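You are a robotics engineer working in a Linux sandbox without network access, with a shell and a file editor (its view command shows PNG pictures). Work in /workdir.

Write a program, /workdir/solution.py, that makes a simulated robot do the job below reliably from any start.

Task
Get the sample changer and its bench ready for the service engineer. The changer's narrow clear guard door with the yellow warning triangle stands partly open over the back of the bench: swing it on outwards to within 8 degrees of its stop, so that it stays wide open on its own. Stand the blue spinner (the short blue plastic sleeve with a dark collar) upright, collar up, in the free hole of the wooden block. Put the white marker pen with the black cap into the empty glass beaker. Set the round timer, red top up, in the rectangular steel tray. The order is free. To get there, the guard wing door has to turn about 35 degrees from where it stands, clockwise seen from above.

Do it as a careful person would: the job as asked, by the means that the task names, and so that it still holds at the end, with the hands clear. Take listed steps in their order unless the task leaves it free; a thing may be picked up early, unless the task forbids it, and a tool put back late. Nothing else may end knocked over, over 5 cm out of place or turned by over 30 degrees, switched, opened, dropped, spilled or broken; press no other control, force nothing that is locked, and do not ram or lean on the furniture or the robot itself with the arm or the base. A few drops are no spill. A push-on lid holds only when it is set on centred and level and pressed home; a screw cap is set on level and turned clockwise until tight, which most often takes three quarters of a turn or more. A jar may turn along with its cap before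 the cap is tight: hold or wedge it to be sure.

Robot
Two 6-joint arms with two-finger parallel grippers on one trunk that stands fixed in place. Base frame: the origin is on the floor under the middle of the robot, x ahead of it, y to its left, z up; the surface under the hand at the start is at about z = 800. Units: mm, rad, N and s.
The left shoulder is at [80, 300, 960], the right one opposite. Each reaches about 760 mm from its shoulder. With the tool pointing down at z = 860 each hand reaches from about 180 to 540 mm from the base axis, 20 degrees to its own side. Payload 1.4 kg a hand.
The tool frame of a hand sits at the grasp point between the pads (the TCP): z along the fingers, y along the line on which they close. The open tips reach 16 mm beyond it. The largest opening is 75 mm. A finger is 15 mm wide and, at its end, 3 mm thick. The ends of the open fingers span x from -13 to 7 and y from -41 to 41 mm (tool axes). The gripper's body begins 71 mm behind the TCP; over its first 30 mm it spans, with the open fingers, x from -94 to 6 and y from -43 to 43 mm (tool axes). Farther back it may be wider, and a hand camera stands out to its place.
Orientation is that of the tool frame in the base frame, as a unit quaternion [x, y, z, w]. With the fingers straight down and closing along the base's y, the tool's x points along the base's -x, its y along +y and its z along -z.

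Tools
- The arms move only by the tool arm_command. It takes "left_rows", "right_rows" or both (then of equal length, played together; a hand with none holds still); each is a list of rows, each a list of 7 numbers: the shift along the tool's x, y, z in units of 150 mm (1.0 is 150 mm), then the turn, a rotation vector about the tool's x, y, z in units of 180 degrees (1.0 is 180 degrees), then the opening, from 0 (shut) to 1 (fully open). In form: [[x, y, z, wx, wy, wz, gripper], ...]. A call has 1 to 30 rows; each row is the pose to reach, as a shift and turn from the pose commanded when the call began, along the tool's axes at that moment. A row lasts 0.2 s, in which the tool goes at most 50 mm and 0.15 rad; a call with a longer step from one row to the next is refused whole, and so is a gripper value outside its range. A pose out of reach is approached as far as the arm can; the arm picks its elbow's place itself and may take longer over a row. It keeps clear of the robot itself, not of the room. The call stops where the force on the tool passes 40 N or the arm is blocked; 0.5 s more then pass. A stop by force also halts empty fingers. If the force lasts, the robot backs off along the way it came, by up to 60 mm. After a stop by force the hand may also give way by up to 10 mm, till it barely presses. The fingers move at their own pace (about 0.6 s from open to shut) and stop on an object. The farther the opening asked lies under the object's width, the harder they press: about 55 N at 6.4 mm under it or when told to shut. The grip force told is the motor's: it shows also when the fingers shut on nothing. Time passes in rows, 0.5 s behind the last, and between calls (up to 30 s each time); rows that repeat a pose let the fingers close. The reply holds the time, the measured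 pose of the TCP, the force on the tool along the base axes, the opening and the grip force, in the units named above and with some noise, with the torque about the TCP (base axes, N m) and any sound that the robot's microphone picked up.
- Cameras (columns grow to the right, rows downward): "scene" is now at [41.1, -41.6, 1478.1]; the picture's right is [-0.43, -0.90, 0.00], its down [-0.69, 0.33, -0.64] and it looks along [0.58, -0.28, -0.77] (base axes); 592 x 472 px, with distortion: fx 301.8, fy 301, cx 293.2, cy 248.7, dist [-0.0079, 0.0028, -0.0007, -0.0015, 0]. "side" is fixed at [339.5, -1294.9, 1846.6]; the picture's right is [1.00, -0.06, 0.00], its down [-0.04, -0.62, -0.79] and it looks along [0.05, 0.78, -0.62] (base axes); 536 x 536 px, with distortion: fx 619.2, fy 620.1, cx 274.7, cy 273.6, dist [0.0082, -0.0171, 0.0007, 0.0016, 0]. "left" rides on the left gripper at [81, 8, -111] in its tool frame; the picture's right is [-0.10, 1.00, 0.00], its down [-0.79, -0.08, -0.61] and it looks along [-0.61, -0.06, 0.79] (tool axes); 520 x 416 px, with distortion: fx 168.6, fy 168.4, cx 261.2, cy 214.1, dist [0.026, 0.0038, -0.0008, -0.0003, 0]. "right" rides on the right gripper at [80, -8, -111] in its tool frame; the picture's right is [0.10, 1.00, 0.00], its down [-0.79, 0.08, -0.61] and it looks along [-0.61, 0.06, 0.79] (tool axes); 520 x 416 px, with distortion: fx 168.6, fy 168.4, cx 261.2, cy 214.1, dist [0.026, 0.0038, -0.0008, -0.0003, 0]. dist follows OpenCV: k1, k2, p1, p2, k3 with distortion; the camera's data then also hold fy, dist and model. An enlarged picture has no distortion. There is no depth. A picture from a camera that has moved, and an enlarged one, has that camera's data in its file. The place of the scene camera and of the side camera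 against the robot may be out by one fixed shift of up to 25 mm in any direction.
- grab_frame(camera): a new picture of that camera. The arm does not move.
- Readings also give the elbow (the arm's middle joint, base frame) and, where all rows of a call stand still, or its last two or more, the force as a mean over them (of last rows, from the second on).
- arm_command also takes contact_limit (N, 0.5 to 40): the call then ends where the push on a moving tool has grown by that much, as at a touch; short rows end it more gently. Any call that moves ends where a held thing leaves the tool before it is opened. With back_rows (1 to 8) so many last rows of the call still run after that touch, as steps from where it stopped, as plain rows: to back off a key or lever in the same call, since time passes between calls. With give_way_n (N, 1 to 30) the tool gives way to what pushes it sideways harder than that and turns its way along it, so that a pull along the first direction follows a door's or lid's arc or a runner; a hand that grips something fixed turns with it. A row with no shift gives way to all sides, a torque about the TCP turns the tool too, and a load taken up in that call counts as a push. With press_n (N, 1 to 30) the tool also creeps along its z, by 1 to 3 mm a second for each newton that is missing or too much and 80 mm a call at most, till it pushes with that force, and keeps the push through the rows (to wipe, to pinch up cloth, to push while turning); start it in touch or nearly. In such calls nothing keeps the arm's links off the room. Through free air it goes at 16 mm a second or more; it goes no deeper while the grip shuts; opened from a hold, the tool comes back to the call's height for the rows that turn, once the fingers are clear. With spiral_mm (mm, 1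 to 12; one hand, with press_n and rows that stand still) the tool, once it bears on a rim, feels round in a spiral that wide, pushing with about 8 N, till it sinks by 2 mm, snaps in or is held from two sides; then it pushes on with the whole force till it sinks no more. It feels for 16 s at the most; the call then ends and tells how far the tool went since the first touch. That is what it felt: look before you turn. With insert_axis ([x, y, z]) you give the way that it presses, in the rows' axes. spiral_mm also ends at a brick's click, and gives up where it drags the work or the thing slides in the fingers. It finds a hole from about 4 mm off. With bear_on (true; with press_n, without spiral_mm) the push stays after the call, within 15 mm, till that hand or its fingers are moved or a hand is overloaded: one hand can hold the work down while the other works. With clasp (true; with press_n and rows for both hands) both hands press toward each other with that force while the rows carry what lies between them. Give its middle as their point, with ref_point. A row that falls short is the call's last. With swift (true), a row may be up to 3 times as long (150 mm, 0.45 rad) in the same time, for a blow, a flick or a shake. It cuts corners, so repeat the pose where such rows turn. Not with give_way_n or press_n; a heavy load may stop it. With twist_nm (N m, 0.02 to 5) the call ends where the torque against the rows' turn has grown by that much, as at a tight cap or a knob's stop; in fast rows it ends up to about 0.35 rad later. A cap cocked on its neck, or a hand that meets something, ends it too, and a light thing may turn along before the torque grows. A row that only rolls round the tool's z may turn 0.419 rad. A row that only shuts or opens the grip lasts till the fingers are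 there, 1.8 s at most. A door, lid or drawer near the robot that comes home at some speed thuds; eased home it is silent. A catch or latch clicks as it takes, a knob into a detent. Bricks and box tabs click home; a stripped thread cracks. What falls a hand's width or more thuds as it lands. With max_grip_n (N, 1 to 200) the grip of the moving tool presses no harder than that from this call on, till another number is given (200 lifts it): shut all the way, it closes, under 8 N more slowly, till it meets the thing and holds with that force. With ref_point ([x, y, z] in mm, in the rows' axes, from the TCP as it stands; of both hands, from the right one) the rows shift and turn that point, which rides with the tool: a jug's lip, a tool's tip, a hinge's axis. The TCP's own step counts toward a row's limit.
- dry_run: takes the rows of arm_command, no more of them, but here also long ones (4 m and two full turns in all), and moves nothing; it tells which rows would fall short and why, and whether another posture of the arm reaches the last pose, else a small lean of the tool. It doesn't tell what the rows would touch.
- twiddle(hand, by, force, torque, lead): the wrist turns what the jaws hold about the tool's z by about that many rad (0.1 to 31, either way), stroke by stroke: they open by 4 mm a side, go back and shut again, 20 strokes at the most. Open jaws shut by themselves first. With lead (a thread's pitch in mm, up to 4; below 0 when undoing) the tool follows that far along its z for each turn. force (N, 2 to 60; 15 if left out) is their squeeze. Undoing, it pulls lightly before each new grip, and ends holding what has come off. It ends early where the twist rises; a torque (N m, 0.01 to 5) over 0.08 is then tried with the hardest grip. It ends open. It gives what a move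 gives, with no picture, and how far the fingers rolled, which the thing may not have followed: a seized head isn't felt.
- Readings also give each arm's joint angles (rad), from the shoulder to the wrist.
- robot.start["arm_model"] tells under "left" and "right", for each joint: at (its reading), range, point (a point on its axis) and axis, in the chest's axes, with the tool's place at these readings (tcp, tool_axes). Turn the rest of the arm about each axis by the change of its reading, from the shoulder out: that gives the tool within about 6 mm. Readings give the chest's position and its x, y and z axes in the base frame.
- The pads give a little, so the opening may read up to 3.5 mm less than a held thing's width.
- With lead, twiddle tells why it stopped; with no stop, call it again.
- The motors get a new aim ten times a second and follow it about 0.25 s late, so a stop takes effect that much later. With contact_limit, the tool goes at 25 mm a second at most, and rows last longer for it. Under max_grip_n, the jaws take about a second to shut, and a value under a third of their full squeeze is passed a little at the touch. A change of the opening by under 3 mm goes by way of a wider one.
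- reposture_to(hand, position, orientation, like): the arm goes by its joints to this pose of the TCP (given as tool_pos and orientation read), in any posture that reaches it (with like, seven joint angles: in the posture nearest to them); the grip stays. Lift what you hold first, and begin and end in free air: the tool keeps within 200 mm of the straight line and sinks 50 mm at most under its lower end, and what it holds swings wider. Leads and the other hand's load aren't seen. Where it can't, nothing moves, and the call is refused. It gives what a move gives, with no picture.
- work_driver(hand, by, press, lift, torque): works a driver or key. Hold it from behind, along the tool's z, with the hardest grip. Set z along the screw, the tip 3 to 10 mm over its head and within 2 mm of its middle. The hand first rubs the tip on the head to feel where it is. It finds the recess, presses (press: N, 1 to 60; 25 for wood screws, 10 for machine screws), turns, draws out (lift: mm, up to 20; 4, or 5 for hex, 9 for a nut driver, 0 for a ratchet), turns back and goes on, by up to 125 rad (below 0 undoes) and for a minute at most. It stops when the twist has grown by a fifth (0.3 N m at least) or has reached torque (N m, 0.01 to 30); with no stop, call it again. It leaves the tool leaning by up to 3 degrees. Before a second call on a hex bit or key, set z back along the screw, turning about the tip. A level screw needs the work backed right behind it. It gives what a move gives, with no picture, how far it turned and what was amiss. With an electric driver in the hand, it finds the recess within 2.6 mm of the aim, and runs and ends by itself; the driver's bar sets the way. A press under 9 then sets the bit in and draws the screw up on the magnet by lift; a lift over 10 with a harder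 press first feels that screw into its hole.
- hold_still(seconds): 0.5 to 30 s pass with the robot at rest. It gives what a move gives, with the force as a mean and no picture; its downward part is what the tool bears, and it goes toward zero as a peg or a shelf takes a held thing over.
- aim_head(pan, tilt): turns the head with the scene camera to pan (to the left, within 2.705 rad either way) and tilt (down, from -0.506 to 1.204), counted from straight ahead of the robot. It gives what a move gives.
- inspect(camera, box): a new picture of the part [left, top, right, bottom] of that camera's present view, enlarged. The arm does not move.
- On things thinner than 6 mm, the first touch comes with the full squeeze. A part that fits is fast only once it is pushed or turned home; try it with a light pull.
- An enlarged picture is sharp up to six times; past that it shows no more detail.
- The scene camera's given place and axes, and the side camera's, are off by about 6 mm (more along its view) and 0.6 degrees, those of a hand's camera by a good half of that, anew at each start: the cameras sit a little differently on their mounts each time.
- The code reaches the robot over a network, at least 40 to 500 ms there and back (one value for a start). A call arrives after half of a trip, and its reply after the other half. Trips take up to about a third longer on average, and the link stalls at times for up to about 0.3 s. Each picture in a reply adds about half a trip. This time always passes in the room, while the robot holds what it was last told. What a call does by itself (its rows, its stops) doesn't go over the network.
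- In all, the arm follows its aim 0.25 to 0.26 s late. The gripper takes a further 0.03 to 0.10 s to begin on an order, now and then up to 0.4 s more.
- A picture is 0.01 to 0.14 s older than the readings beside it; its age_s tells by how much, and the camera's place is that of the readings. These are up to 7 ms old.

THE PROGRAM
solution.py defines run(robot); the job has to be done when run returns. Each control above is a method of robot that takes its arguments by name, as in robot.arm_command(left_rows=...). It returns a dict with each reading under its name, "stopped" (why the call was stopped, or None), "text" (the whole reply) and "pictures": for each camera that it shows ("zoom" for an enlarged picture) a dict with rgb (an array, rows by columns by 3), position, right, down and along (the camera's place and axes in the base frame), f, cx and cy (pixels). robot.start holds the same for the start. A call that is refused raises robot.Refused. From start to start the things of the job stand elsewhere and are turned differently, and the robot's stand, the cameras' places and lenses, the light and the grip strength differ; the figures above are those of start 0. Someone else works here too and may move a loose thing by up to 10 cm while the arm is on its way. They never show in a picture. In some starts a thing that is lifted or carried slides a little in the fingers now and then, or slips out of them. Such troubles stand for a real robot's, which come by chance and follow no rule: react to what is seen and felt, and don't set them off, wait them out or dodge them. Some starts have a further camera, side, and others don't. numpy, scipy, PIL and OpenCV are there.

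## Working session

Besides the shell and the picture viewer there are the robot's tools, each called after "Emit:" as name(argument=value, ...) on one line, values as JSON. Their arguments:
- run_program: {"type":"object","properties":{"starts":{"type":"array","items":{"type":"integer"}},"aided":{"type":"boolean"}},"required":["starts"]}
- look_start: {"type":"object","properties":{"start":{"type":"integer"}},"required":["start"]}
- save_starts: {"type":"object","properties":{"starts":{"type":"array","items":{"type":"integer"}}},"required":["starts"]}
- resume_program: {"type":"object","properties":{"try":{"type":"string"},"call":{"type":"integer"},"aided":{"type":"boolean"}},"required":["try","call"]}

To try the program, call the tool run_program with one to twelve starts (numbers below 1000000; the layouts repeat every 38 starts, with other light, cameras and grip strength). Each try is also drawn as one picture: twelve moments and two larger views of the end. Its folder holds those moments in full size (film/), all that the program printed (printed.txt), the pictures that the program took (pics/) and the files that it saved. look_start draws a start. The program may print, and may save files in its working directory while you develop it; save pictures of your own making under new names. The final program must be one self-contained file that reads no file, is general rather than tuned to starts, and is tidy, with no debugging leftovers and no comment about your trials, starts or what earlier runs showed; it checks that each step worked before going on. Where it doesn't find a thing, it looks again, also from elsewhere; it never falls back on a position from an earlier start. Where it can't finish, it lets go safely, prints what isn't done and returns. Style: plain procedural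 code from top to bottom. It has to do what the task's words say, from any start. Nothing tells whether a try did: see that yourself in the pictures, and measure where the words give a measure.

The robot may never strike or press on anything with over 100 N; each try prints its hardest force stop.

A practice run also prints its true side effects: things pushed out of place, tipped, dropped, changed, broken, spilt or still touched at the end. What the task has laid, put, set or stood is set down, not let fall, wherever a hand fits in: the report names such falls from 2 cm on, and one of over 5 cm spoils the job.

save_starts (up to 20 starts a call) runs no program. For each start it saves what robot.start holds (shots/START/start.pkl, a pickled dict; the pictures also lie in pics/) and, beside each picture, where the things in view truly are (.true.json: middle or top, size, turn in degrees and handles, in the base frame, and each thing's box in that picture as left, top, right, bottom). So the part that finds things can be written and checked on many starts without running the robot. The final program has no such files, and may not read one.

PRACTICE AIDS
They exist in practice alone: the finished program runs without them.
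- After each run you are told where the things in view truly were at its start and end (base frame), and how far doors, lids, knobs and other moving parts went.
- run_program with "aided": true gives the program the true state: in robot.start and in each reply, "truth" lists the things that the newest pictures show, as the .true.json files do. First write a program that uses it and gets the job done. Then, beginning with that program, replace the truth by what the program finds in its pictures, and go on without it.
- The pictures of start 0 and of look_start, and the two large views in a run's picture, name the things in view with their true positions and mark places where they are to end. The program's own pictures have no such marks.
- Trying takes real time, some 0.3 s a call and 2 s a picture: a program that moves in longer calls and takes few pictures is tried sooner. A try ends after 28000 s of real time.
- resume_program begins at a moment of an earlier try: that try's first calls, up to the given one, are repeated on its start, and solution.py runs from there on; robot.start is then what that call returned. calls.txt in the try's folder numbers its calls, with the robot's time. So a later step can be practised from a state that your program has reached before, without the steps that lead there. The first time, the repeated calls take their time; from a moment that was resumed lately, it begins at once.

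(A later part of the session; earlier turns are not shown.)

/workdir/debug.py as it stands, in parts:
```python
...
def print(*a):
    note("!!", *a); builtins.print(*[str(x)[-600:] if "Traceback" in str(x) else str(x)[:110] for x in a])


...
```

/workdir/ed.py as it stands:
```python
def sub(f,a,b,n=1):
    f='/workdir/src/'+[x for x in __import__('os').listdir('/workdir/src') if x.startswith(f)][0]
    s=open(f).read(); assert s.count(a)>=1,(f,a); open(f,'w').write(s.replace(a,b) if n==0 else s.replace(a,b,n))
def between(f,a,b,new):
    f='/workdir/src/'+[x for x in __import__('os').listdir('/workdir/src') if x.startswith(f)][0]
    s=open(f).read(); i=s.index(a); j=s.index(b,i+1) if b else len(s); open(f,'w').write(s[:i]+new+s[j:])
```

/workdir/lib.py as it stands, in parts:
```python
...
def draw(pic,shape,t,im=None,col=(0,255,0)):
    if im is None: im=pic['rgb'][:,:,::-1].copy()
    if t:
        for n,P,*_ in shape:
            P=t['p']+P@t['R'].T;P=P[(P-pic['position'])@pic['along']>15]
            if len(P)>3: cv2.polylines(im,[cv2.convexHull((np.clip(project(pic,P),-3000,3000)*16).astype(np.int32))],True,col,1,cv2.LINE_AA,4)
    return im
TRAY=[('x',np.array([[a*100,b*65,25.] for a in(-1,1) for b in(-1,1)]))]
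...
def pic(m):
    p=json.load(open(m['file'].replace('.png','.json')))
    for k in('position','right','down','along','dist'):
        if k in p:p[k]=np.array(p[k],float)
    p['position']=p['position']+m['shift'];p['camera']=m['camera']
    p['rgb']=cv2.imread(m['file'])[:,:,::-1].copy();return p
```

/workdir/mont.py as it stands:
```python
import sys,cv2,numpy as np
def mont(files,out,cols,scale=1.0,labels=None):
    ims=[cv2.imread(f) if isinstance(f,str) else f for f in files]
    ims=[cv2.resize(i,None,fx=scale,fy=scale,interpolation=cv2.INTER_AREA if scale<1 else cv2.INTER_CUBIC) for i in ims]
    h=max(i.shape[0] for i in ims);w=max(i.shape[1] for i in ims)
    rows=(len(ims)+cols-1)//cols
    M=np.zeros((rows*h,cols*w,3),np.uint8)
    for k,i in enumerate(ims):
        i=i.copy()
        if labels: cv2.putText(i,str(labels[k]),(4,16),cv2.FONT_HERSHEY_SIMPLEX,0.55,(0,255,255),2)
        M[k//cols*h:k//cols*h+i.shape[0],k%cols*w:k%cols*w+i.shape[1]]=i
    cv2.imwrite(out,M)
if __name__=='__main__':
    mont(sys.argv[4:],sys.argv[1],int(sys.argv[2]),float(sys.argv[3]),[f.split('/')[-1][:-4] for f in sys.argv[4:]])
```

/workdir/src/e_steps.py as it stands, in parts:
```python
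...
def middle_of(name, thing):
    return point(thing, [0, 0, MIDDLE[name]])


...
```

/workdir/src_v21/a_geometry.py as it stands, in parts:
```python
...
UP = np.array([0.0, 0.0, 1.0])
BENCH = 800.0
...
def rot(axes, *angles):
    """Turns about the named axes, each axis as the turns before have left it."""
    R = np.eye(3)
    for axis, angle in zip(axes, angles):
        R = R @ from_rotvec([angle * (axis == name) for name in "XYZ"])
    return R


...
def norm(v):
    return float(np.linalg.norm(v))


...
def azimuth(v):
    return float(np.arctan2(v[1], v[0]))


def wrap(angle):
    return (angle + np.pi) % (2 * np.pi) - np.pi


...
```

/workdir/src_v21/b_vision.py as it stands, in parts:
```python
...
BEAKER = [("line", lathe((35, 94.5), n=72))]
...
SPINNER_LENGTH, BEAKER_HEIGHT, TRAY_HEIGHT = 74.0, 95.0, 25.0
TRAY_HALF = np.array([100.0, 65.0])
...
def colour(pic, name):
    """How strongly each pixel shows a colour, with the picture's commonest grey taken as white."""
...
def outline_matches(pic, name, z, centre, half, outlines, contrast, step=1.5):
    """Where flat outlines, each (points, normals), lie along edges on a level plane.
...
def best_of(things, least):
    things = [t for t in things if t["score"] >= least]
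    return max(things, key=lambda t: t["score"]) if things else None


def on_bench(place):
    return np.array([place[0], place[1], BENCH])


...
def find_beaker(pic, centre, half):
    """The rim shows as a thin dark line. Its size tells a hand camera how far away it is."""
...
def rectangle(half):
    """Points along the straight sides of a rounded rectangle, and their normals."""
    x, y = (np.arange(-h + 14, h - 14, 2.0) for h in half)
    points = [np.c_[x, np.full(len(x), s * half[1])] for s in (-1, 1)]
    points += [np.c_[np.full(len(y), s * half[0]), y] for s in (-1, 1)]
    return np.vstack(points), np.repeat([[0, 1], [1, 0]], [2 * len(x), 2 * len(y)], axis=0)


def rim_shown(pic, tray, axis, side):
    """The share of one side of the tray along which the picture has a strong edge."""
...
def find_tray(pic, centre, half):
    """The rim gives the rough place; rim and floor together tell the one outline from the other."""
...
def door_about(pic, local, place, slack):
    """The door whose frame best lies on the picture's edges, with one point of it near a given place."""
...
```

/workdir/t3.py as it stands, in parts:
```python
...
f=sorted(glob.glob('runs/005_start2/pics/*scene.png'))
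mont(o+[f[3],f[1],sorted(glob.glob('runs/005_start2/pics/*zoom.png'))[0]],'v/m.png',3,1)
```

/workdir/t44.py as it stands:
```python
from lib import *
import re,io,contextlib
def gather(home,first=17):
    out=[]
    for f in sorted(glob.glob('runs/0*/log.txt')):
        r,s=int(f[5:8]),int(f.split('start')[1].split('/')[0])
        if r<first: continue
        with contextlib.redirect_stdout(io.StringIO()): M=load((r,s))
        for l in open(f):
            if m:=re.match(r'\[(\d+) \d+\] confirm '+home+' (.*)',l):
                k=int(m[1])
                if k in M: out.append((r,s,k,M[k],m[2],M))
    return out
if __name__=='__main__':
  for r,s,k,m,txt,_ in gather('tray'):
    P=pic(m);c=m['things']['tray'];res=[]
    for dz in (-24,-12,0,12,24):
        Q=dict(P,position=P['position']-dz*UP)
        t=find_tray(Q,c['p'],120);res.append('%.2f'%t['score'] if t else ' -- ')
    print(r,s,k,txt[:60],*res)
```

```bash
cd /workdir && cat > e12.py <<'E'
from ed import *
between('b','def find_tray(','def door_about(','''def find_tray(pic, centre, half):
    """The rim gives the rough place; rim and floor together tell the one outline from the other.

    A hand camera is unsure of its height, and the hand hides one side from it.
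    """
    rim, floor, z = rectangle(TRAY_HALF - 2), rectangle(TRAY_HALF - 6), BENCH + TRAY_HEIGHT - 1
    angles, near = np.arange(0, np.pi, np.pi / 45), pic["camera"] != "scene"
    outlines = [[part @ rot("Z", a)[:2, :2].T for part in rim] for a in angles]
    things = []
    for height in (-16, 0, 16) if near else (0,):
        view = dict(pic, position=pic["position"] + height * UP)
        for _, place, k in outline_matches(view, "light", z, centre, half, outlines, 0.03, 2.0):
            eye, both = view["position"] - place, []
            turns = [rot("Z", angles[k] + a) for a in np.arange(-0.06, 0.07, 0.02)]
            for R in turns:
                top, top_normals, low, low_normals = (part @ R[:2, :2].T for part in rim + floor)
                both.append((np.r_[top, low + (eye[:2] - low) * 22 / (eye[2] + 22)], np.r_[top_normals, low_normals]))
            score, place, k = outline_matches(view, "light", z, place, 36, both, 0.03, 2.0)[0]
            tray = {"p": on_bench(place), "R": turns[k]}
            sides = sorted(rim_shown(view, tray, axis, side) for axis in (0, 1) for side in (-1, 1))
            things.append(dict(tray, score=(score + sum(sides[near:near + 2])) / 3, h=height))
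    return best_of(things, 0.55)


''')
E
python3 e12.py; cat > t45.py <<'E'
from t44 import *
import lib
ims=[]
for r,s,k,m,txt,_ in gather('tray'):
    P=pic(m);c=m['things']['tray'];colour(P,'light')
    t=find_tray(P,c['p'],120)
    G=lib.__dict__;b=G['best_of'];keep=[];G['best_of']=lambda T,l:keep.extend(T) or b(T,l);find_tray(P,c['p'],120);G['best_of']=b
    other=max([x['score'] for x in keep if t and norm(x['p']-t['p'])>25],default=0)
    print(r,s,k,txt[:20],t and ((t['p']-c['p'])[:2],t['h'],'%.2f'%t['score'],'other %.2f'%other,'daz %.0f'%np.degrees(wrap(2*(azimuth(t['R'][:,0])-azimuth(c['R'][:,0])))/2)))
    ims.append(cv2.resize(draw(dict(P,position=P['position']+(t['h'] if t else 0)*UP),TRAY,t),(260,208)))
while len(ims)%7: ims.append(ims[0]*0)
cv2.imwrite('v/a.png',np.vstack([np.hstack(ims[i:i+7]) for i in range(0,len(ims),7)]))
E
time python3 t45.py
```

```text
17 0 111 ([-2. -6.  0.] [ 0.  (array([-2., -6.]), 0, '0.79', 'other 0.54', 'daz -1')
17 13 67 ([  0. -12.   0.] [  (array([ -2., -12.]), 0, '0.81', 'other 0.00', 'daz 3')
17 2 45 ([  2. -18.   0.] [  (array([  2., -18.]), 0, '0.82', 'other 0.00', 'daz -1')
17 2 54 ([  2. -18.   0.] [  (array([  2., -18.]), 0, '0.81', 'other 0.00', 'daz -1')
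17 2 64 ([  2. -18.   0.] [  (array([  2., -18.]), 0, '0.80', 'other 0.35', 'daz -1')
18 0 130 ([-2. -8.  0.] [ 0.  (array([-2., -8.]), 0, '0.79', 'other 0.51', 'daz 0')
18 13 47 ([ -8. -12.   0.] [  (array([ -8., -12.]), 0, '0.78', 'other 0.00', 'daz 3')
18 2 46 ([  4. -16.   0.] [  (array([  4., -16.]), 0, '0.82', 'other 0.38', 'daz -1')
18 31 44 ([-12.   2.   0.] [  (array([-10.,   2.]), 0, '0.76', 'other 0.55', 'daz -2')
19 15 47 ([-12.   0.   0.] [  (array([-12.,   2.]), 0, '0.81', 'other 0.00', 'daz 1')
19 20 50 ([2. 0. 0.] [ 0.   0 (array([2., 0.]), 0, '0.79', 'other 0.56', 'daz -1')
19 25 45 ([  4. -12.   0.] [  (array([  4., -12.]), 0, '0.74', 'other 0.45', 'daz 4')
19 28 49 ([ 6. -8.  0.] [ 0.  (array([ 6., -8.]), 0, '0.76', 'other 0.45', 'daz 1')
19 32 48 ([ 0. -4.  0.] [ 0.  (array([ 0., -4.]), 0, '0.81', 'other 0.41', 'daz -3')
19 34 45 ([ -8. -14.   0.] [  (array([  6., -26.]), 16, '0.81', 'other 0.00', 'daz 0')
19 4 81 ([-12.  -2.   0.] [  (array([-10.,  -2.]), 0, '0.79', 'other 0.00', 'daz 4')
19 8 94 ([ -8. -12.   0.] [  (array([ -8., -12.]), 0, '0.75', 'other 0.00', 'daz -2')
20 1 46 ([-10.   6.   0.] [  (array([-10.,   6.]), 0, '0.74', 'other 0.00', 'daz 3')
20 11 63 ([ 22. -14.   0.] [  (array([ 22., -14.]), 0, '0.75', 'other 0.52', 'daz -3')
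20 16 46 ([  4. -14.   0.] [  (array([ 10., -20.]), 16, '0.78', 'other 0.55', 'daz -2')
20 22 46 ([-4.  8.  0.] [ 0.  (array([ 2., -4.]), 0, '0.77', 'other 0.35', 'daz 3')
20 3 61 ([-2.  6.  0.] [ 0.  (array([0., 6.]), 0, '0.80', 'other 0.44', 'daz -5')
20 37 198 ([-12. -10.   0.] [  (array([-10.,  -2.]), 16, '0.72', 'other 0.41', 'daz 1')
20 5 45 ([ 4. -8.  0.] [ 0.  (array([ 4., -8.]), 0, '0.81', 'other 0.39', 'daz 3')
21 16 64 ([-10. -10.   0.] [  (array([ -8., -10.]), 0, '0.68', 'other 0.46', 'daz -2')
22 10 69 ([ 2. -8.  0.] [ 0.  (array([ 2., -8.]), 0, '0.83', 'other 0.00', 'daz -3')
22 19 66 ([ 14. -10.   0.] [  (array([  6., -16.]), 16, '0.79', 'other 0.37', 'daz -2')
22 23 79 ([-2. -8.  0.] [ 0.  (array([ 0., -8.]), 0, '0.86', 'other 0.00', 'daz 3')
22 27 68 ([ 12. -10.   0.] [  (array([ 12., -10.]), 0, '0.81', 'other 0.00', 'daz 5')
22 31 45 ([-12.   2.   0.] [  (array([ 2., -2.]), 0, '0.81', 'other 0.52', 'daz -2')
22 34 45 ([  6. -12.   0.] [  (array([  4., -14.]), 0, '0.81', 'other 0.00', 'daz 0')
22 4 46 ([-8.  2.  0.] [ 0.  (array([-8.,  2.]), 0, '0.79', 'other 0.00', 'daz 3')
22 6 75 ([  8. -28.   0.] [  (array([  8., -28.]), 0, '0.61', 'other 0.50', 'daz 4')
22 6 79 None (array([-2., -2.]), 0, '0.64', 'other 0.52', 'daz -1')
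22 6 118 None (array([  8., -30.]), 0, '0.63', 'other 0.51', 'daz 3')
22 6 157 ([  8. -30.   0.] [  (array([  8., -30.]), 0, '0.63', 'other 0.51', 'daz 3')
22 6 161 None (array([-2., -2.]), 0, '0.66', 'other 0.54', 'daz -1')
22 6 200 ([  6. -30.   0.] [  (array([ 10., -24.]), 16, '0.63', 'other 0.56', 'daz 5')
22 6 204 None (array([ 0., -2.]), 0, '0.66', 'other 0.49', 'daz 0')
22 6 243 ([  8. -32.   0.] [  (array([ 10., -26.]), 16, '0.64', 'other 0.00', 'daz 6')
22 6 247 None (array([-4., -2.]), 0, '0.62', 'other 0.52', 'daz 0')
22 6 287 None (array([ 10., -24.]), 16, '0.61', 'other 0.42', 'daz 5')
22 6 356 ([  6. -30.   0.] [  (array([ 10., -26.]), 16, '0.62', 'other 0.44', 'daz 5')
22 6 360 None (array([12.,  6.]), 16, '0.73', 'other 0.52', 'daz 1')
22 6 399 ([ 22. -30.   0.] [  (array([ 22., -30.]), 0, '0.79', 'other 0.46', 'daz 1')
22 6 403 ([-14.  -6.   0.] [  (array([  2., -10.]), 16, '0.76', 'other 0.56', 'daz 3')
real	0m26.155s
user	0m25.932s
sys	0m0.415s
```

View /workdir/v/a.png

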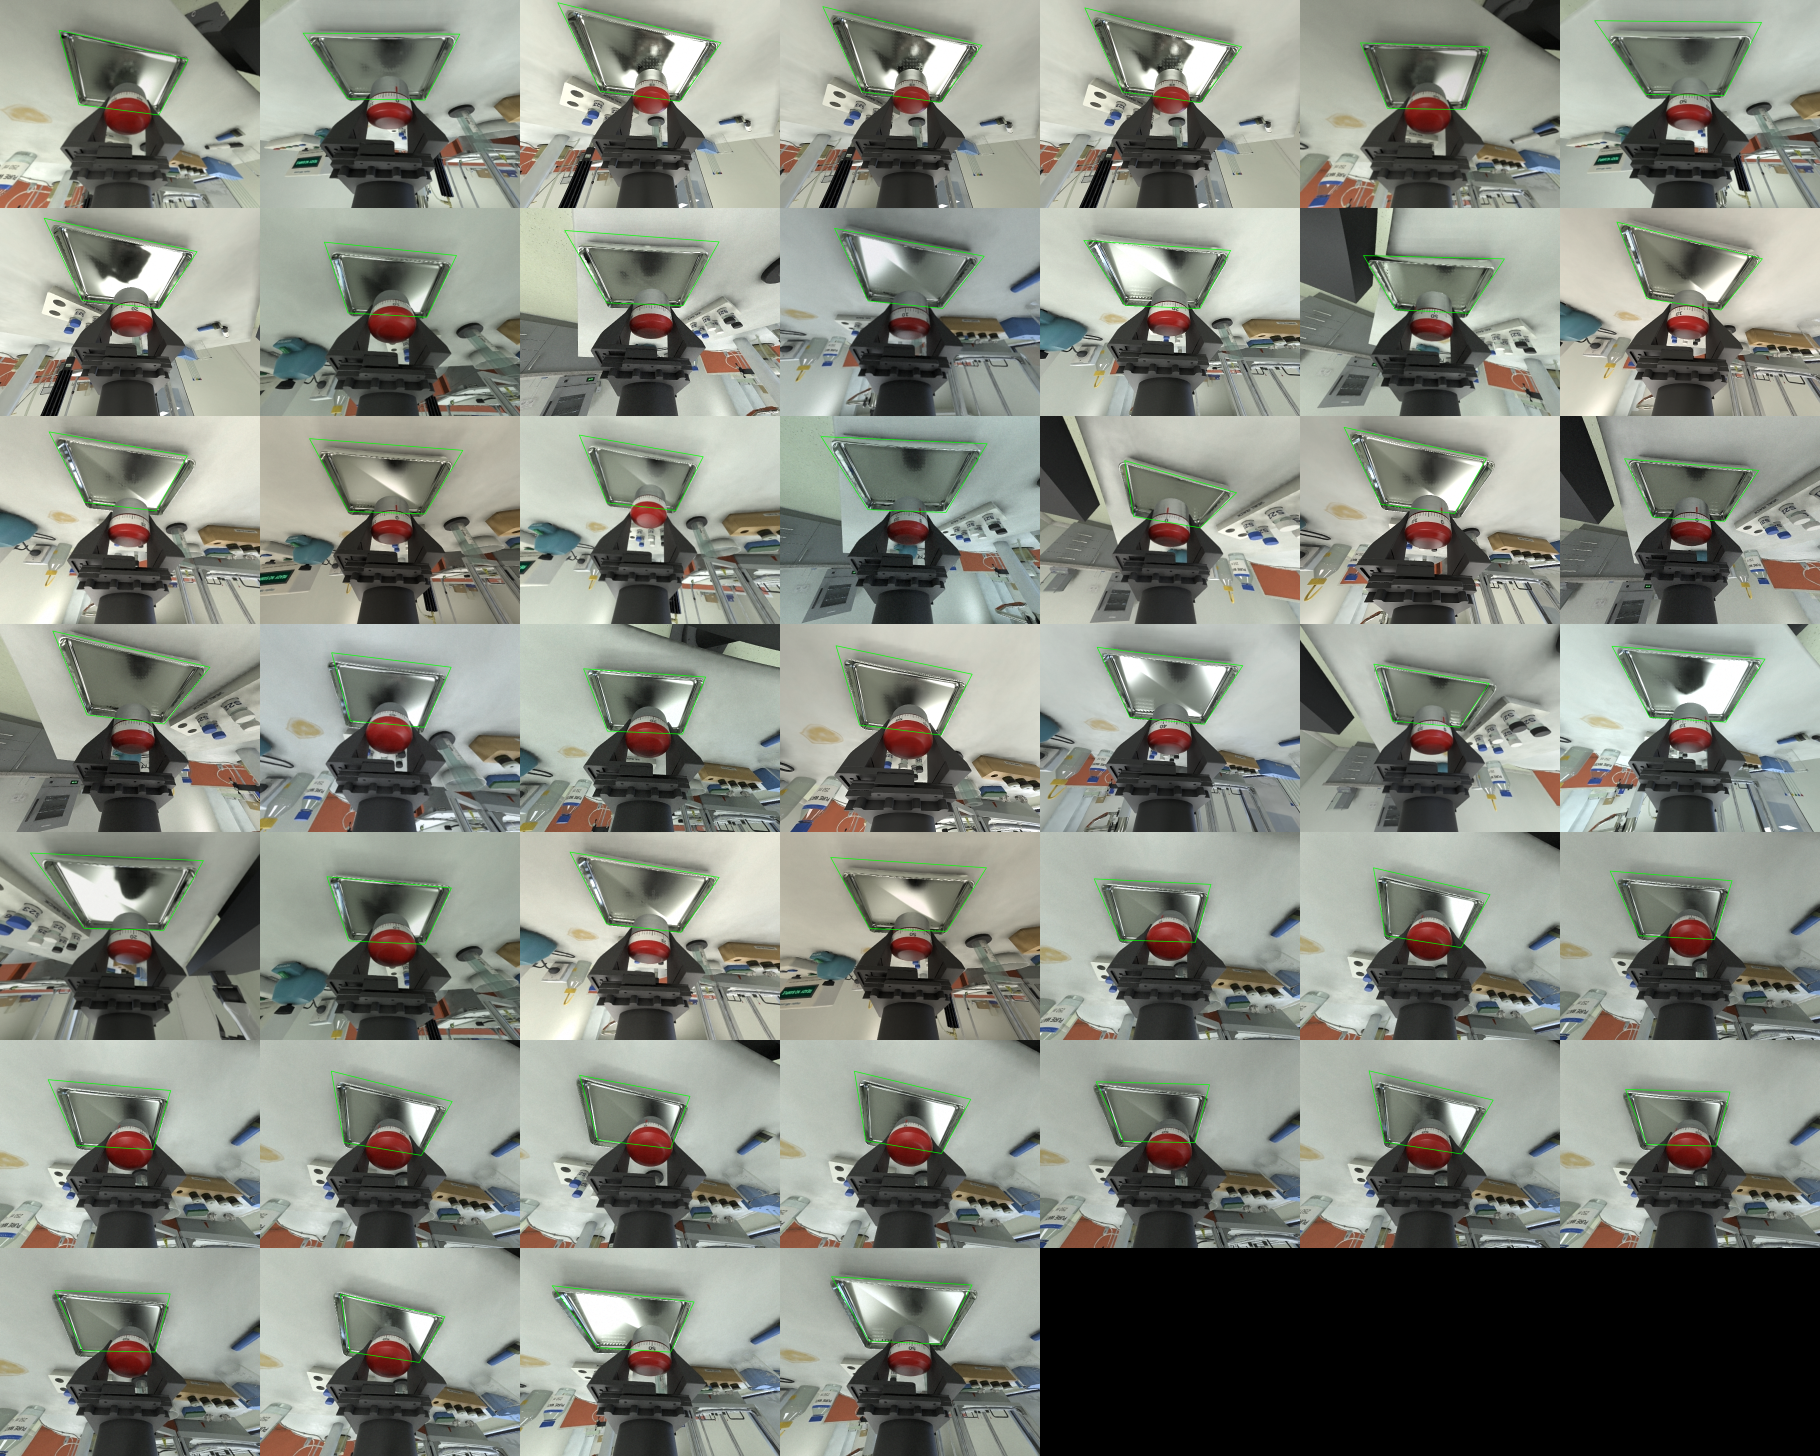

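```bash
cd /workdir && cat > e13.py <<'E'
from ed import *
between('b','def find_tray(','def door_about(','''def find_tray(pic, centre, half):
    """The rim gives the rough place; rim and floor together tell the one outline from the other.

    From a hand camera one side is hidden by the hand.
    """
    rim, floor, z = rectangle(TRAY_HALF - 2), rectangle(TRAY_HALF - 6), BENCH + TRAY_HEIGHT - 1
    angles, near = np.arange(0, np.pi, np.pi / 45), pic["camera"] != "scene"
    outlines = [[part @ rot("Z", a)[:2, :2].T for part in rim] for a in angles]
    things = []
    for _, place, k in outline_matches(pic, "light", z, centre, half, outlines, 0.03, 2.0):
        eye, both = pic["position"] - place, []
        turns = [rot("Z", angles[k] + a) for a in np.arange(-0.06, 0.07, 0.02)]
        for R in turns:
            top, top_normals, low, low_normals = (part @ R[:2, :2].T for part in rim + floor)
            both.append((np.r_[top, low + (eye[:2] - low) * 22 / (eye[2] + 22)], np.r_[top_normals, low_normals]))
        score, place, k = outline_matches(pic, "light", z, place, 36, both, 0.03, 2.0)[0]
        tray = {"p": on_bench(place), "R": turns[k]}
        sides = sorted(rim_shown(pic, tray, axis, side) for axis in (0, 1) for side in (-1, 1))
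        things.append(dict(tray, score=(score + sum(sides[near:near + 2])) / 3))
    return best_of(things, 0.5 if near else 0.55)


''')
E
python3 e13.py; sed -i "s/t\['h'\] if t else 0/0/; s/t\['h'\],//" t45.py; python3 t45.py | awk '{print $1,$2,$3,$(NF-4)}' | tr '\n' ';'; cat > t46.py <<'E'
from t44 import *
import lib
ims=[]
for r,s,k,m,txt,M in gather('beaker',18):
    if r==20 and s==1 and k>400: continue
    if m['file'].endswith('zoom.png')==False and k-1 in M: m=M[k-1]
    P=pic(m);c=m['things']['beaker'];colour(P,'light')
    G=lib.__dict__;b=G['best_of'];keep=[];G['best_of']=lambda T,l:keep.extend(T) or b(T,0);t=find_beaker(P,c['p']+95*UP,60);G['best_of']=b
    other=max([x['score'] for x in keep if t and norm(middle_of('beaker',x)-middle_of('beaker',t))>12],default=0)
    print(r,s,k,(t['p']-c['p']),'%.2f'%t['score'],'other %.2f'%other)
    im=cv2.resize(draw(P,BEAKER,t),(312,250));cv2.putText(im,'%d/%d %.2f'%(r,s,t['score']),(5,20),0,.6,(255,0,255),2);ims.append((t['score'],im))
ims=[i for _,i in sorted(ims,key=lambda x:x[0])][:20]
while len(ims)%5: ims.append(ims[0]*0)
cv2.imwrite('v/a.png',np.vstack([np.hstack(ims[i:i+5]) for i in range(0,len(ims),5)]))
E
python3 t46.py
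```

```text
17 0 111 '0.79',;17 13 67 '0.81',;17 2 45 '0.82',;17 2 54 '0.81',;17 2 64 '0.80',;18 0 130 '0.79',;18 13 47 '0.78',;18 2 46 '0.82',;18 31 44 '0.76',;19 15 47 '0.81',;19 20 50 '0.79',;19 25 45 '0.74',;19 28 49 '0.76',;19 32 48 '0.81',;19 34 45 '0.71',;19 4 81 '0.79',;19 8 94 '0.75',;20 1 46 '0.74',;20 11 63 '0.75',;20 16 46 '0.74',;20 22 46 '0.77',;20 3 61 '0.80',;20 37 198 '0.70',;20 5 45 '0.81',;21 16 64 '0.68',;22 10 69 '0.83',;22 19 66 '0.78',;22 23 79 '0.86',;22 27 68 '0.81',;22 31 45 '0.81',;22 34 45 '0.81',;22 4 46 '0.79',;22 6 75 '0.61',;22 6 79 '0.64',;22 6 118 '0.63',;22 6 157 '0.63',;22 6 161 '0.66',;22 6 200 '0.62',;22 6 204 '0.66',;22 6 243 '0.62',;22 6 247 '0.62',;22 6 287 '0.59',;22 6 356 '0.61',;22 6 360 '0.63',;22 6 399 '0.79',;22 6 403 '0.72',;18 0 247 [2.4 1.3 8.2] 0.69 other 0.22
18 13 114 [7.9 3.1 1.5] 0.57 other 0.27
18 2 181 [15.6 -7.9 -5.5] 0.45 other 0.20
18 31 167 [5.  5.3 6.3] 0.66 other 0.21
19 15 209 [ 1.9 -9.8  1.3] 0.61 other 0.22
19 20 170 [10.2 -6.9 -2.2] 0.51 other 0.21
19 25 218 [2.7 2.6 9.9] 0.60 other 0.24
19 28 212 [ -4.1 -17.5 -18.3] 0.69 other 0.16
19 32 148 [ 5.3 10.6 -2.2] 0.58 other 0.28
19 34 115 [ 5.   6.7 -5.9] 0.61 other 0.28
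19 4 270 [16.8  3.8 18.4] 0.58 other 0.31
19 8 168 [5.8 2.8 1.7] 0.58 other 0.28
20 1 276 [ 6.6  0.7 28.7] 0.50 other 0.30
20 1 334 [ 5.1 -1.1 28.1] 0.48 other 0.29
20 1 372 [ 3.  -1.5 29.1] 0.48 other 0.28
20 11 131 [ 0.7  9.  -0.1] 0.63 other 0.27
20 16 187 [ 5.  11.4  5.1] 0.59 other 0.22
20 22 114 [  9.2 -10.2  17.2] 0.46 other 0.28
20 22 151 [11.8 -9.5 21.3] 0.57 other 0.31
20 22 188 [ 10.4 -10.8  18.5] 0.48 other 0.26
20 22 228 [ 11.3 -12.   19.8] 0.54 other 0.32
20 22 266 [ 12.6 -12.5  19.7] 0.59 other 0.27
20 22 509 [  7.6 -11.4  20. ] 0.49 other 0.34
20 22 563 [  6.6 -11.6  18.7] 0.49 other 0.33
20 29 165 [ 7.8  6.5 14.7] 0.59 other 0.27
20 3 134 [  1.5  -9.7 -11.9] 0.54 other 0.26
20 37 77 [ 8.9 -6.3  1.6] 0.59 other 0.22
20 5 145 [ 9.5 -0.2  5.7] 0.62 other 0.24
21 1 311 [ 8.1  7.5 31.7] 0.44 other 0.31
21 16 283 [ 5.5 11.3  4.8] 0.60 other 0.20
21 29 195 [ 5.4 14.3  5. ] 0.59 other 0.27
22 10 264 [-2.6  9.9 14.5] 0.67 other 0.26
22 19 188 [ 2.   2.6 -2. ] 0.67 other 0.24
22 23 286 [ 5.5 -1.9  8.5] 0.54 other 0.23
22 27 215 [7.5 2.2 4.7] 0.63 other 0.27
22 31 166 [6.2 5.9 7.2] 0.66 other 0.24
22 34 262 [ 6.1  7.1 -7.2] 0.56 other 0.26
22 4 192 [13.7 -2.5 17.6] 0.53 other 0.31
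22 6 619 [17.1 -3.7 20.1] 0.43 other 0.32
22 6 657 [18.5 -9.3 20.7] 0.49 other 0.34
```

View /workdir/v/a.png

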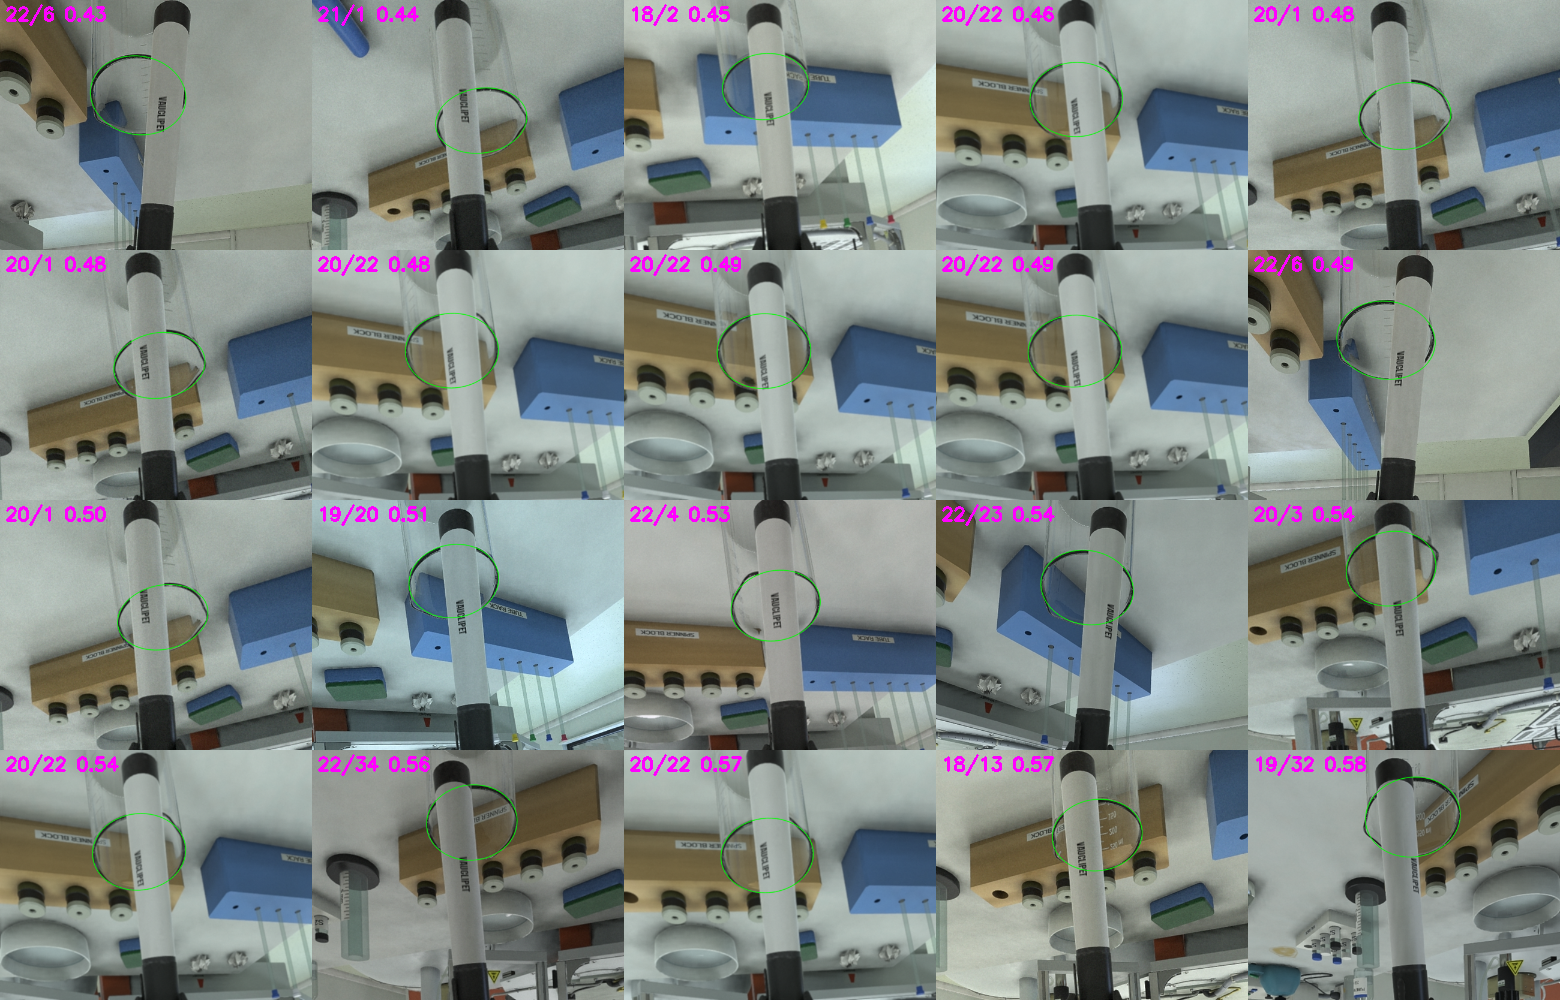

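```bash
cd /workdir && grep -n -B32 -A14 "hand met something" runs/022_start23/log.txt | grep -v "seen \(tray\|timer\|block\)" | cut -c1-200; grep -n "slipped" -B12 runs/022_start23/log.txt | cut -c1-200 | head -40
```

```text
189-[180 192] seen beaker {p [445.7 106.6 800. ] x [57.3  0.3  0. ] z [-0.  -0.  57.3] s 0.88} err [-5.3  3.6]
190-[182 192] seen pen {p [319.8 142.4 809. ] x [  0.   -0.  -57.3] z [ -0.4 -57.3   0. ] s 0.75} err [-0.7  5.4]
191-[182 192] plan (-0.82 pen left (0.00 0.00 0.00) {p [358.7 185.  809. ] x [  0.   -0.  -57.3] z [-20.  -53.7   0. ] s 0.75})
192-    #183 mv l n4 to [  25.1  558.5 1083.5] err [ 0.  -0.1  0. ] rot 0.0 F [0.4 0.1 0.3] open 75.1 {'max_grip_n': 200} 
193-[183 196] way room 28 lift 0 25
194-    #185 mv l n25 to [410.2 301.3 997.5] err [-2.7  0.6  0.1] rot 0.7 F [-3.6  0.9 -1.5] open 75.1  
195-    #186 mv l n12 to [319.8  19.6 934. ] err [-1.8  2.7 -0.3] rot 0.3 F [ 2.3 -0.5  1.2] open 75.1  
196-    #187 mv l n1 to [319.8  19.6 909. ] err [ 2.4 -1.7  2. ] rot 0.5 F [ 2.4 -3.7  2.5] open 75.1  
197-[188 205] far pen {p [333.2 128.1 813. ] x [ -0.1  -0.4 -57.3] z [ -3.  -57.2   0.4] s 0.80} shift [ 7.3 -9.4  0. ]
198-    #189 mv l n4 to [327.1  10.2 863.8] err [-1.4  0.6  0.7] rot 0.4 F [-1.5  2.1  1.6] open 38.1  
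199-[190 207] near pen {p [333.2 128.1 813. ] x [ -0.1  -0.4 -57.3] z [ -3.  -57.2   0.4] s 0.00} [0. 0. 0.]
200-!! pen: it is not where it was seen
201-    #191 mv l n3 to [325.7  10.8 909.5] err [ -2.    1.6 -12.6] rot 1.6 F [ 0.3  0.4 -3.2] open 38.1  
202-    #192 mv l n1 to [325.7  10.8 909.5] err [ 0.7 -1.6  1.6] rot 0.4 F [ 1.5 -2.8 -0.7] open 38.1  
203-[192 209] way room 28 lift 0 25
204-    #194 mv l n25 to [ 258.1  543.6 1062. ] err [3.2 1.8 0.6] rot 1.0 F [2.3 2.1 1.7] open 38.1  
205-    #195 mv l n12 to [  26.6  557.4 1109.1] err [-1.9 -0.8  1.5] rot 0.2 F [0.3 3.6 3.3] open 38.1  
206-    #196 mv l n1 to [  26.6  557.4 1084.1] err [-1.3 -2.6 -1.8] rot 1.1 F [-1.6  0.5 -0.2] open 38.1  
210-[201 218] seen beaker {p [453.9  92.4 800. ] x [57.3 -0.2  0. ] z [-0.  -0.  57.3] s 0.88} err [  2.9 -10.6]
211-[203 218] seen pen {p [359.8 189.7 809. ] x [  0.    0.  -57.3] z [ 12.9 -55.8  -0. ] s 0.86} err [ 7.9 -9.6]
212-[203 218] plan (-1.48 pen left (0.00 0.30 -0.30) {p [339.9 241.9 809. ] x [  0.    0.  -57.3] z [ -6.9 -56.9  -0. ] s 0.86})
213-    #204 mv l n4 to [  25.3  554.8 1082.3] err [-0.4  0.7  0.1] rot 0.3 F [0.1 0.9 1.8] open 75.1 {'max_grip_n': 200} 
214-[204 222] way room 28 lift 0 25
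215-    #206 mv l n25 to [425.2 305.9 982.8] err [-1.5  0.3 -2.3] rot 0.5 F [-3.  -0.2 -0.6] open 75.1  
216-    #207 mv l n9 to [383.5  74.1 933.6] err [ 0.8  1.3 -0.1] rot 0.3 F [-1.   2.8  1.5] open 75.1  
217-    #208 mv l n1 to [383.5  74.1 908.6] err [ 1.8 -1.2  1.6] rot 0.1 F [1.1 0.8 1.6] open 75.1  
218-[209 231] far pen {p [364.1 193.9 817.9] x [ -0.    0.2 -57.3] z [ 10.4 -56.3  -0.2] s 0.72} shift [-0.8  3.1  0. ]
219-    #210 mv l n4 to [382.7  77.3 867. ] err [11.9 -4.3 39.8] rot 7.4 F [-4.9  1.1 13.5] open 38.1  
220-    #211 mv l n3 to [382.7  77.3 867. ] err [ 9.9 -3.3 36.1] rot 6.4 F [-5.  -2.1 25.8] open 38.6  
221:!! pen: the hand met something
222-    #212 mv l n3 to [392.6  74.  948.1] err [  0.4  11.2 -39.5] rot 4.8 F [-4.4  1.4  9.9] open 38.3  
223-    #213 mv l n3 to [392.6  74.  948.1] err [ -9.1   3.8 -34.5] rot 7.7 F [ 2.1 -0.5  1.5] open 38.1  
224-    #214 mv l n3 to [392.6  74.  948.1] err [ -3.9  -0.8 -14.4] rot 2.6 F [ 0.6  0.5 -1.5] open 38.1  
225-    #215 mv l n1 to [392.6  74.  948.1] err [0.7 0.1 1.4] rot 0.2 F [-2.4  3.5 -2.9] open 38.1  
226-[215 238] way room 28 lift 0 0
227-    #217 mv l n25 to [ 205.8  567.6 1057.5] err [ 1.4 -1.3 -2.1] rot 1.1 F [ 0.  -3.  -1.5] open 38.1  
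228-    #218 mv l n10 to [  26.6  557.4 1084.1] err [-0.5  0.3 -1.6] rot 0.1 F [1.1 1.7 0.1] open 38.1  
232-[223 246] seen beaker {p [450.6 108.7 800. ] x [57.3  1.6  0. ] z [-0.  -0.  57.3] s 0.86} err [ 2.6 -7.3]
233-[225 246] seen pen {p [359.  192.8 809. ] x [  0.    0.  -57.3] z [ 12.9 -55.8  -0. ] s 0.82} err [ 7.1 -6.5]
234-[225 246] plan (-1.47 pen right (3.14 -0.30 0.30) {p [300.5 126.8 809. ] x [  0.    0.  -57.3] z [ 31.2 -48.   -0. ] s 0.82})
235-    #226 mv r n4 to [  24.5 -555.6 1088. ] err [ 0.5  0.1 -0.1] rot 0.3 F [-0.7 -1.2  0.3] open 75.1 {'max_grip_n': 200} 
29-[35 31] near timer {p [ 406.8 -275.6  804.3] x [57.   6.   0.1] z [-0.2  0.7 57.3] s 1.00} [-0.1 -0.1 -0. ]
30-    #36 mv r n7 to [ 406.6 -275.   826.3] err [0.8 0.6 1.5] rot 0.1 F [-0.8 -1.6  3.6] open 75.1  
31-[36 33] grasp timer [ 407.4 -274.4  827.8] truth (406.00 -275.00 817.00)
32-    #37 mv r n4 to [ 407.4 -274.4  827.8] err [ 0.8 -0.2 -0.4] rot 0.2 F [1.2 0.2 2.9] open 61.0  
33-    #38 mv r n3 to [ 408.2 -274.6  867.4] err [ -6.8   0.1 -12.6] rot 2.5 F [ 0.3 -0.1 -3.6] open 61.0  
34-    #39 mv r n1 to [ 408.2 -274.6  867.4] err [-1.1 -0.5  0.9] rot 0.2 F [-0.3  0.6 -3.1] open 61.0  
35-[40 37] in hand timer [ -7.8   0.  -28.4] -17.43 -> [ -6.5   0.1 -27.4] [-17.7   0.3] (0.65 0.65)
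36-[40 37] placing 1.17 22.50 0 50.37
37-[41 37] way room 28 lift 25 0
38-    #43 mv r n1 to [ 407.1 -275.1  893.3] err [ 0.3  0.9 -2. ] rot 0.1 F [ 2.  -0.6 -5.6] open 62.4  
39-    #44 mv r n7 to [ 360.2 -470.3  886.9] err [ 50.1 151.9   9.7] rot 5.7 F [ 0.7 -0.4 -0.4] open 0.0  stopped in row 3 (right hand): the held thing left the tool; the commanded pose is now the mea
40-        ['stopped in row 3 (right hand): the held thing left the tool; the commanded pose is now the measured one']
41:!! timer: it slipped from the fingers
```

```bash
cd /workdir && grep -n -B17 -A3 "grip missed" runs/022_start34/log.txt | cut -c1-200; grep -n "grasp pen" -A8 runs/022_start34/log.txt | tail -32 | cut -c1-200
```

```text
160-[147 172] seen block {p [519.8 -40.6 800. ] x [  1.4 -57.3  -0. ] z [ 0.  -0.  57.3] s 0.74} err None
161-[149 172] seen beaker {p [410.7 -27.8 800. ] x [57.3  0.9  0. ] z [-0.   0.  57.3] s 0.90} err [-5.3  8.2]
162-[151 172] seen pen {p [269.1 146.8 809. ] x [  0.    0.  -57.3] z [ -0.1 -57.3  -0. ] s 0.72} err [-1.   9.8]
163-[151 172] plan (-0.82 pen left (0.00 0.00 0.00) {p [346.9 189.6 809. ] x [  0.    0.  -57.3] z [-19.7 -53.8  -0. ] s 0.72})
164-    #152 mv l n4 to [  22.4  557.8 1084.9] err [0. 0. 0.] rot 0.0 F [ 0.4  0.9 -0.2] open 75.1 {'max_grip_n': 200} 
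165-[152 175] way room 28 lift 0 0
166-    #154 mv l n25 to [389.7 265.7 971.9] err [-1.8 -0.2  0.9] rot 0.3 F [ 1.6 -0.2  1.3] open 75.1  
167-    #155 mv l n11 to [273.5  25.4 909. ] err [ 1.3  1.5 -1.4] rot 0.3 F [ 0.8 -2.6  1.4] open 75.1  
168-[156 184] far pen {p [278.4 148.4 815.8] x [  0.2   1.8 -57.3] z [ -1.2 -57.3  -1.8] s 0.73} shift [2.3 5.1 0. ]
169-    #157 mv l n4 to [275.8  30.5 862.1] err [-0.4 -2.1  4.8] rot 0.4 F [-1.2 -0.3  1.7] open 38.0  
170-    #158 mv l n1 to [275.8  30.5 862.1] err [-0.5 -0.4 -0.4] rot 0.3 F [-0.5 -0.7  1.6] open 38.0  
171-[159 187] near pen {p [281.  149.  821.2] x [  0.3   2.5 -57.2] z [ -1.8 -57.2  -2.5] s 0.34} [1.4 0.7 4. ]
172-    #160 mv l n1 to [277.3  31.2 858.1] err [ 0.2  0.3 -0.2] rot 0.3 F [-2.   2.5  0.9] open 38.0  
173-[161 188] near pen {p [280.3 151.1 827.9] x [  0.3   2.5 -57.2] z [ -1.5 -57.2  -2.6] s 0.49} [-0.1  2.1  6.5]
174-    #162 mv l n3 to [277.2  33.3 832.6] err [ 0.5 -0.4  0.2] rot 0.1 F [-0.3  0.3  1.4] open 38.0  
175-[162 189] grasp pen [277.7  32.9 832.8] truth (270.00 70.00 809.00)
176-    #163 mv l n4 to [277.7  32.9 832.8] err [ 1.5 -0.5  2.8] rot 0.4 F [-0.5  0.   2.4] open 0.0  
177:!! pen: the grip missed
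178-    #164 mv l n4 to [279.2  32.4 835.6] err [-0.9  1.3 -2.4] rot 0.2 F [-0.7 -0.2  2. ] open 38.0 {'max_grip_n': 200} 
179-    #165 mv l n3 to [278.3  33.7 878.2] err [ -1.    3.3 -11. ] rot 1.4 F [-0.8  0.3 -1.6] open 38.0  
180-    #166 mv l n1 to [278.3  33.7 878.2] err [-0.5  0.7 -1. ] rot 0.4 F [-0.9  1.5 -1.4] open 38.0  
--
191-[177 208] way room 28 lift 0 25
192-    #179 mv r n25 to [ 414.9 -258.9 1001.4] err [-2.2 -1.   0.7] rot 0.6 F [-6.6 -0.3 -3.6] open 75.1  
193-    #180 mv r n12 to [272.4  29.  934. ] err [-1.  -4.8 -0.1] rot 0.0 F [-4.6 -8.9 -2.8] open 75.1  
194-    #181 mv r n1 to [272.4  29.  909. ] err [2.2 2.2 5. ] rot 0.6 F [0.4 1.7 2.5] open 75.1  
195-[182 218] far pen {p [266.3 145.9 819.1] x [  0.2  -2.  -57.3] z [  1.5 -57.2   2. ] s 0.84} shift [-3. -1.  0.]
196-    #183 mv r n3 to [269.3  28.  873.2] err [ 1.8  1.7 -0.3] rot 0.2 F [2.5 2.1 2.6] open 38.0  
197-[184 219] near pen {p [265.7 143.4 819.8] x [  0.3  -2.4 -57.2] z [  1.5 -57.2   2.4] s 0.82} [-0.5 -2.4  1.5]
198-    #185 mv r n1 to [268.8  25.6 866.7] err [-0.4 -1.1 -4.9] rot 0.7 F [3.6 5.5 0.4] open 38.0  
199-    #186 mv r n1 to [268.8  25.6 866.7] err [-1.6 -1.5 -5.5] rot 0.9 F [ 3.6  5.6 -0.2] open 38.0  
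200-    #187 mv r n1 to [268.8  25.6 866.7] err [-0.7 -0.8 -1.3] rot 0.2 F [ 1.   1.3 -1.7] open 38.0  
201-[188 222] near pen {p [265.8 142.6 820.7] x [  0.4  -2.  -57.3] z [  1.4 -57.2   2.1] s 0.83} [-0.2 -0.9  0.2]
202-    #189 mv r n4 to [268.6  24.7 834.9] err [ 2.6  4.1 11.7] rot 1.8 F [0.5 1.3 2.8] open 38.0  
203-    #190 mv r n2 to [268.6  24.7 834.9] err [-1.4 -1.2 -1.3] rot 0.2 F [-2.8 -4.4  0.5] open 38.0  
204-    #191 mv r n1 to [268.6  24.7 834.9] err [-1.  -1.5 -3. ] rot 0.5 F [-5.5 -6.2 -0.1] open 38.0  
205-    #192 mv r n1 to [268.6  24.7 834.9] err [-0.5 -0.2 -1.3] rot 0.3 F [-1.2 -3.3  0.2] open 38.0  
206-[192 226] grasp pen [268.1  24.5 833.6] truth (273.00 70.00 809.00)
207-    #193 mv r n4 to [268.1  24.5 833.6] err [1.2 1.7 2.2] rot 0.3 F [-0.6 -1.8  1.2] open 0.0  
208:!! pen: the grip missed
209-    #194 mv r n4 to [269.3  26.2 835.8] err [-0.1  0.1 -0.1] rot 0.0 F [-1.3 -1.5  0.4] open 38.0 {'max_grip_n': 200} 
210-    #195 mv r n3 to [269.2  26.3 880.7] err [ -1.7  -4.  -10.5] rot 1.1 F [ 0.6  1.  -3. ] open 38.0  
211-    #196 mv r n1 to [269.2  26.3 880.7] err [1.1 2.5 2.5] rot 0.2 F [4.8 7.  0. ] open 38.0  
182-    #168 mv l n25 to [ 254.4  529.2 1027.5] err [-1.6  0.1 -3.7] rot 1.2 F [ 0.8  0.5 -1.4] open 38.0  
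183-    #169 mv l n12 to [  26.6  557.4 1084.1] err [ 0.7 -0.1  0. ] rot 0.7 F [0.3 1.5 1.4] open 38.0  
--
206:[192 226] grasp pen [268.1  24.5 833.6] truth (273.00 70.00 809.00)
207-    #193 mv r n4 to [268.1  24.5 833.6] err [1.2 1.7 2.2] rot 0.3 F [-0.6 -1.8  1.2] open 0.0  
208-!! pen: the grip missed
209-    #194 mv r n4 to [269.3  26.2 835.8] err [-0.1  0.1 -0.1] rot 0.0 F [-1.3 -1.5  0.4] open 38.0 {'max_grip_n': 200} 
210-    #195 mv r n3 to [269.2  26.3 880.7] err [ -1.7  -4.  -10.5] rot 1.1 F [ 0.6  1.  -3. ] open 38.0  
211-    #196 mv r n1 to [269.2  26.3 880.7] err [1.1 2.5 2.5] rot 0.2 F [4.8 7.  0. ] open 38.0  
212-[196 232] way room 27 lift 50 0
213-    #198 mv r n2 to [270.3  28.8 933.2] err [-1.9 -2.5 -2.5] rot 0.3 F [-1.9 -5.1 -2.7] open 38.0  
214-    #199 mv r n25 to [ 268.3 -527.7 1053.1] err [ 0.5  1.8 -4.2] rot 1.1 F [-0.7  1.7 -2.2] open 38.0  
--
234:[219 261] grasp pen [280.1  29.  824.4] truth (273.00 70.00 809.00)
235-    #220 mv l n4 to [280.1  29.  824.4] err [0.3 0.2 0.1] rot 0.4 F [-0.1 -0.1  2.1] open 18.2  
236-    #221 mv l n3 to [280.4  29.2 864.5] err [-1.1  4.4 -9.9] rot 1.3 F [ 0.4 -2.6 -2.3] open 18.2  
237-    #222 mv l n1 to [280.4  29.2 864.5] err [-0.5  1.  -0.4] rot 0.2 F [-2.5  1.3 -2.6] open 18.2  
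238-[223 265] in hand pen [-2.5  0.   8.9] -75.71 -> [-3.7  0.3  8.5] [-74.8   0.2] (0.88 0.88)
239-[223 265] way room 28 lift 0 0
240-    #225 mv l n4 to [313.1  80.6 859. ] err [-0.6 -2.8  2. ] rot 0.5 F [ 3.8 -7.  -1.9] open 18.2  
241-    #226 mv l n1 to [313.1  80.6 859. ] err [ 0.1 -1.8  1.7] rot 0.3 F [ 0.9 -3.2  0.1] open 18.2  
242-    #227 mv l n1 to [313.2  78.8 780.7] err [ 2.5 -0.4 40.8] rot 1.0 F [-1.4 -0.6  5. ] open 18.2 press 
--
270:[255 310] grasp pen [316.9  77.2 823.5] truth (324.00 118.00 809.00)
271-    #256 mv l n4 to [316.9  77.2 823.5] err [-0.7  1.  -0.3] rot 0.1 F [ 0.4 -1.   0.8] open 17.8  
272-    #257 mv l n3 to [316.2  78.2 863.2] err [-1.5  1.8 -7. ] rot 1.3 F [-0.3  0.3 -2.7] open 17.8  
273-[258 313] in hand pen [-3.8  0.   7.9] -62.89 -> [-4.   0.2  5.7] [-62.3   0.1] (0.87 0.87)
274-[258 313] placing 1.18 -15.00 70 49.32
275-[259 313] way room 28 lift 0 0
276-    #261 mv l n23 to [ 357.1  -10.9 1046.4] err [0.  0.2 1.7] rot 1.1 F [ 2.6 -4.8  2.8] open 17.8  
277-[262 319] in hand pen [-4.   0.2  5.7] -62.28 -> [-4.3  0.8  4.8] [-62.    0.5] (0.83 0.83)
278-[262 319] confirm beaker ([ 6.1  7.1 -7.2] [-1.  -1.3 57.3] 0.56)
```

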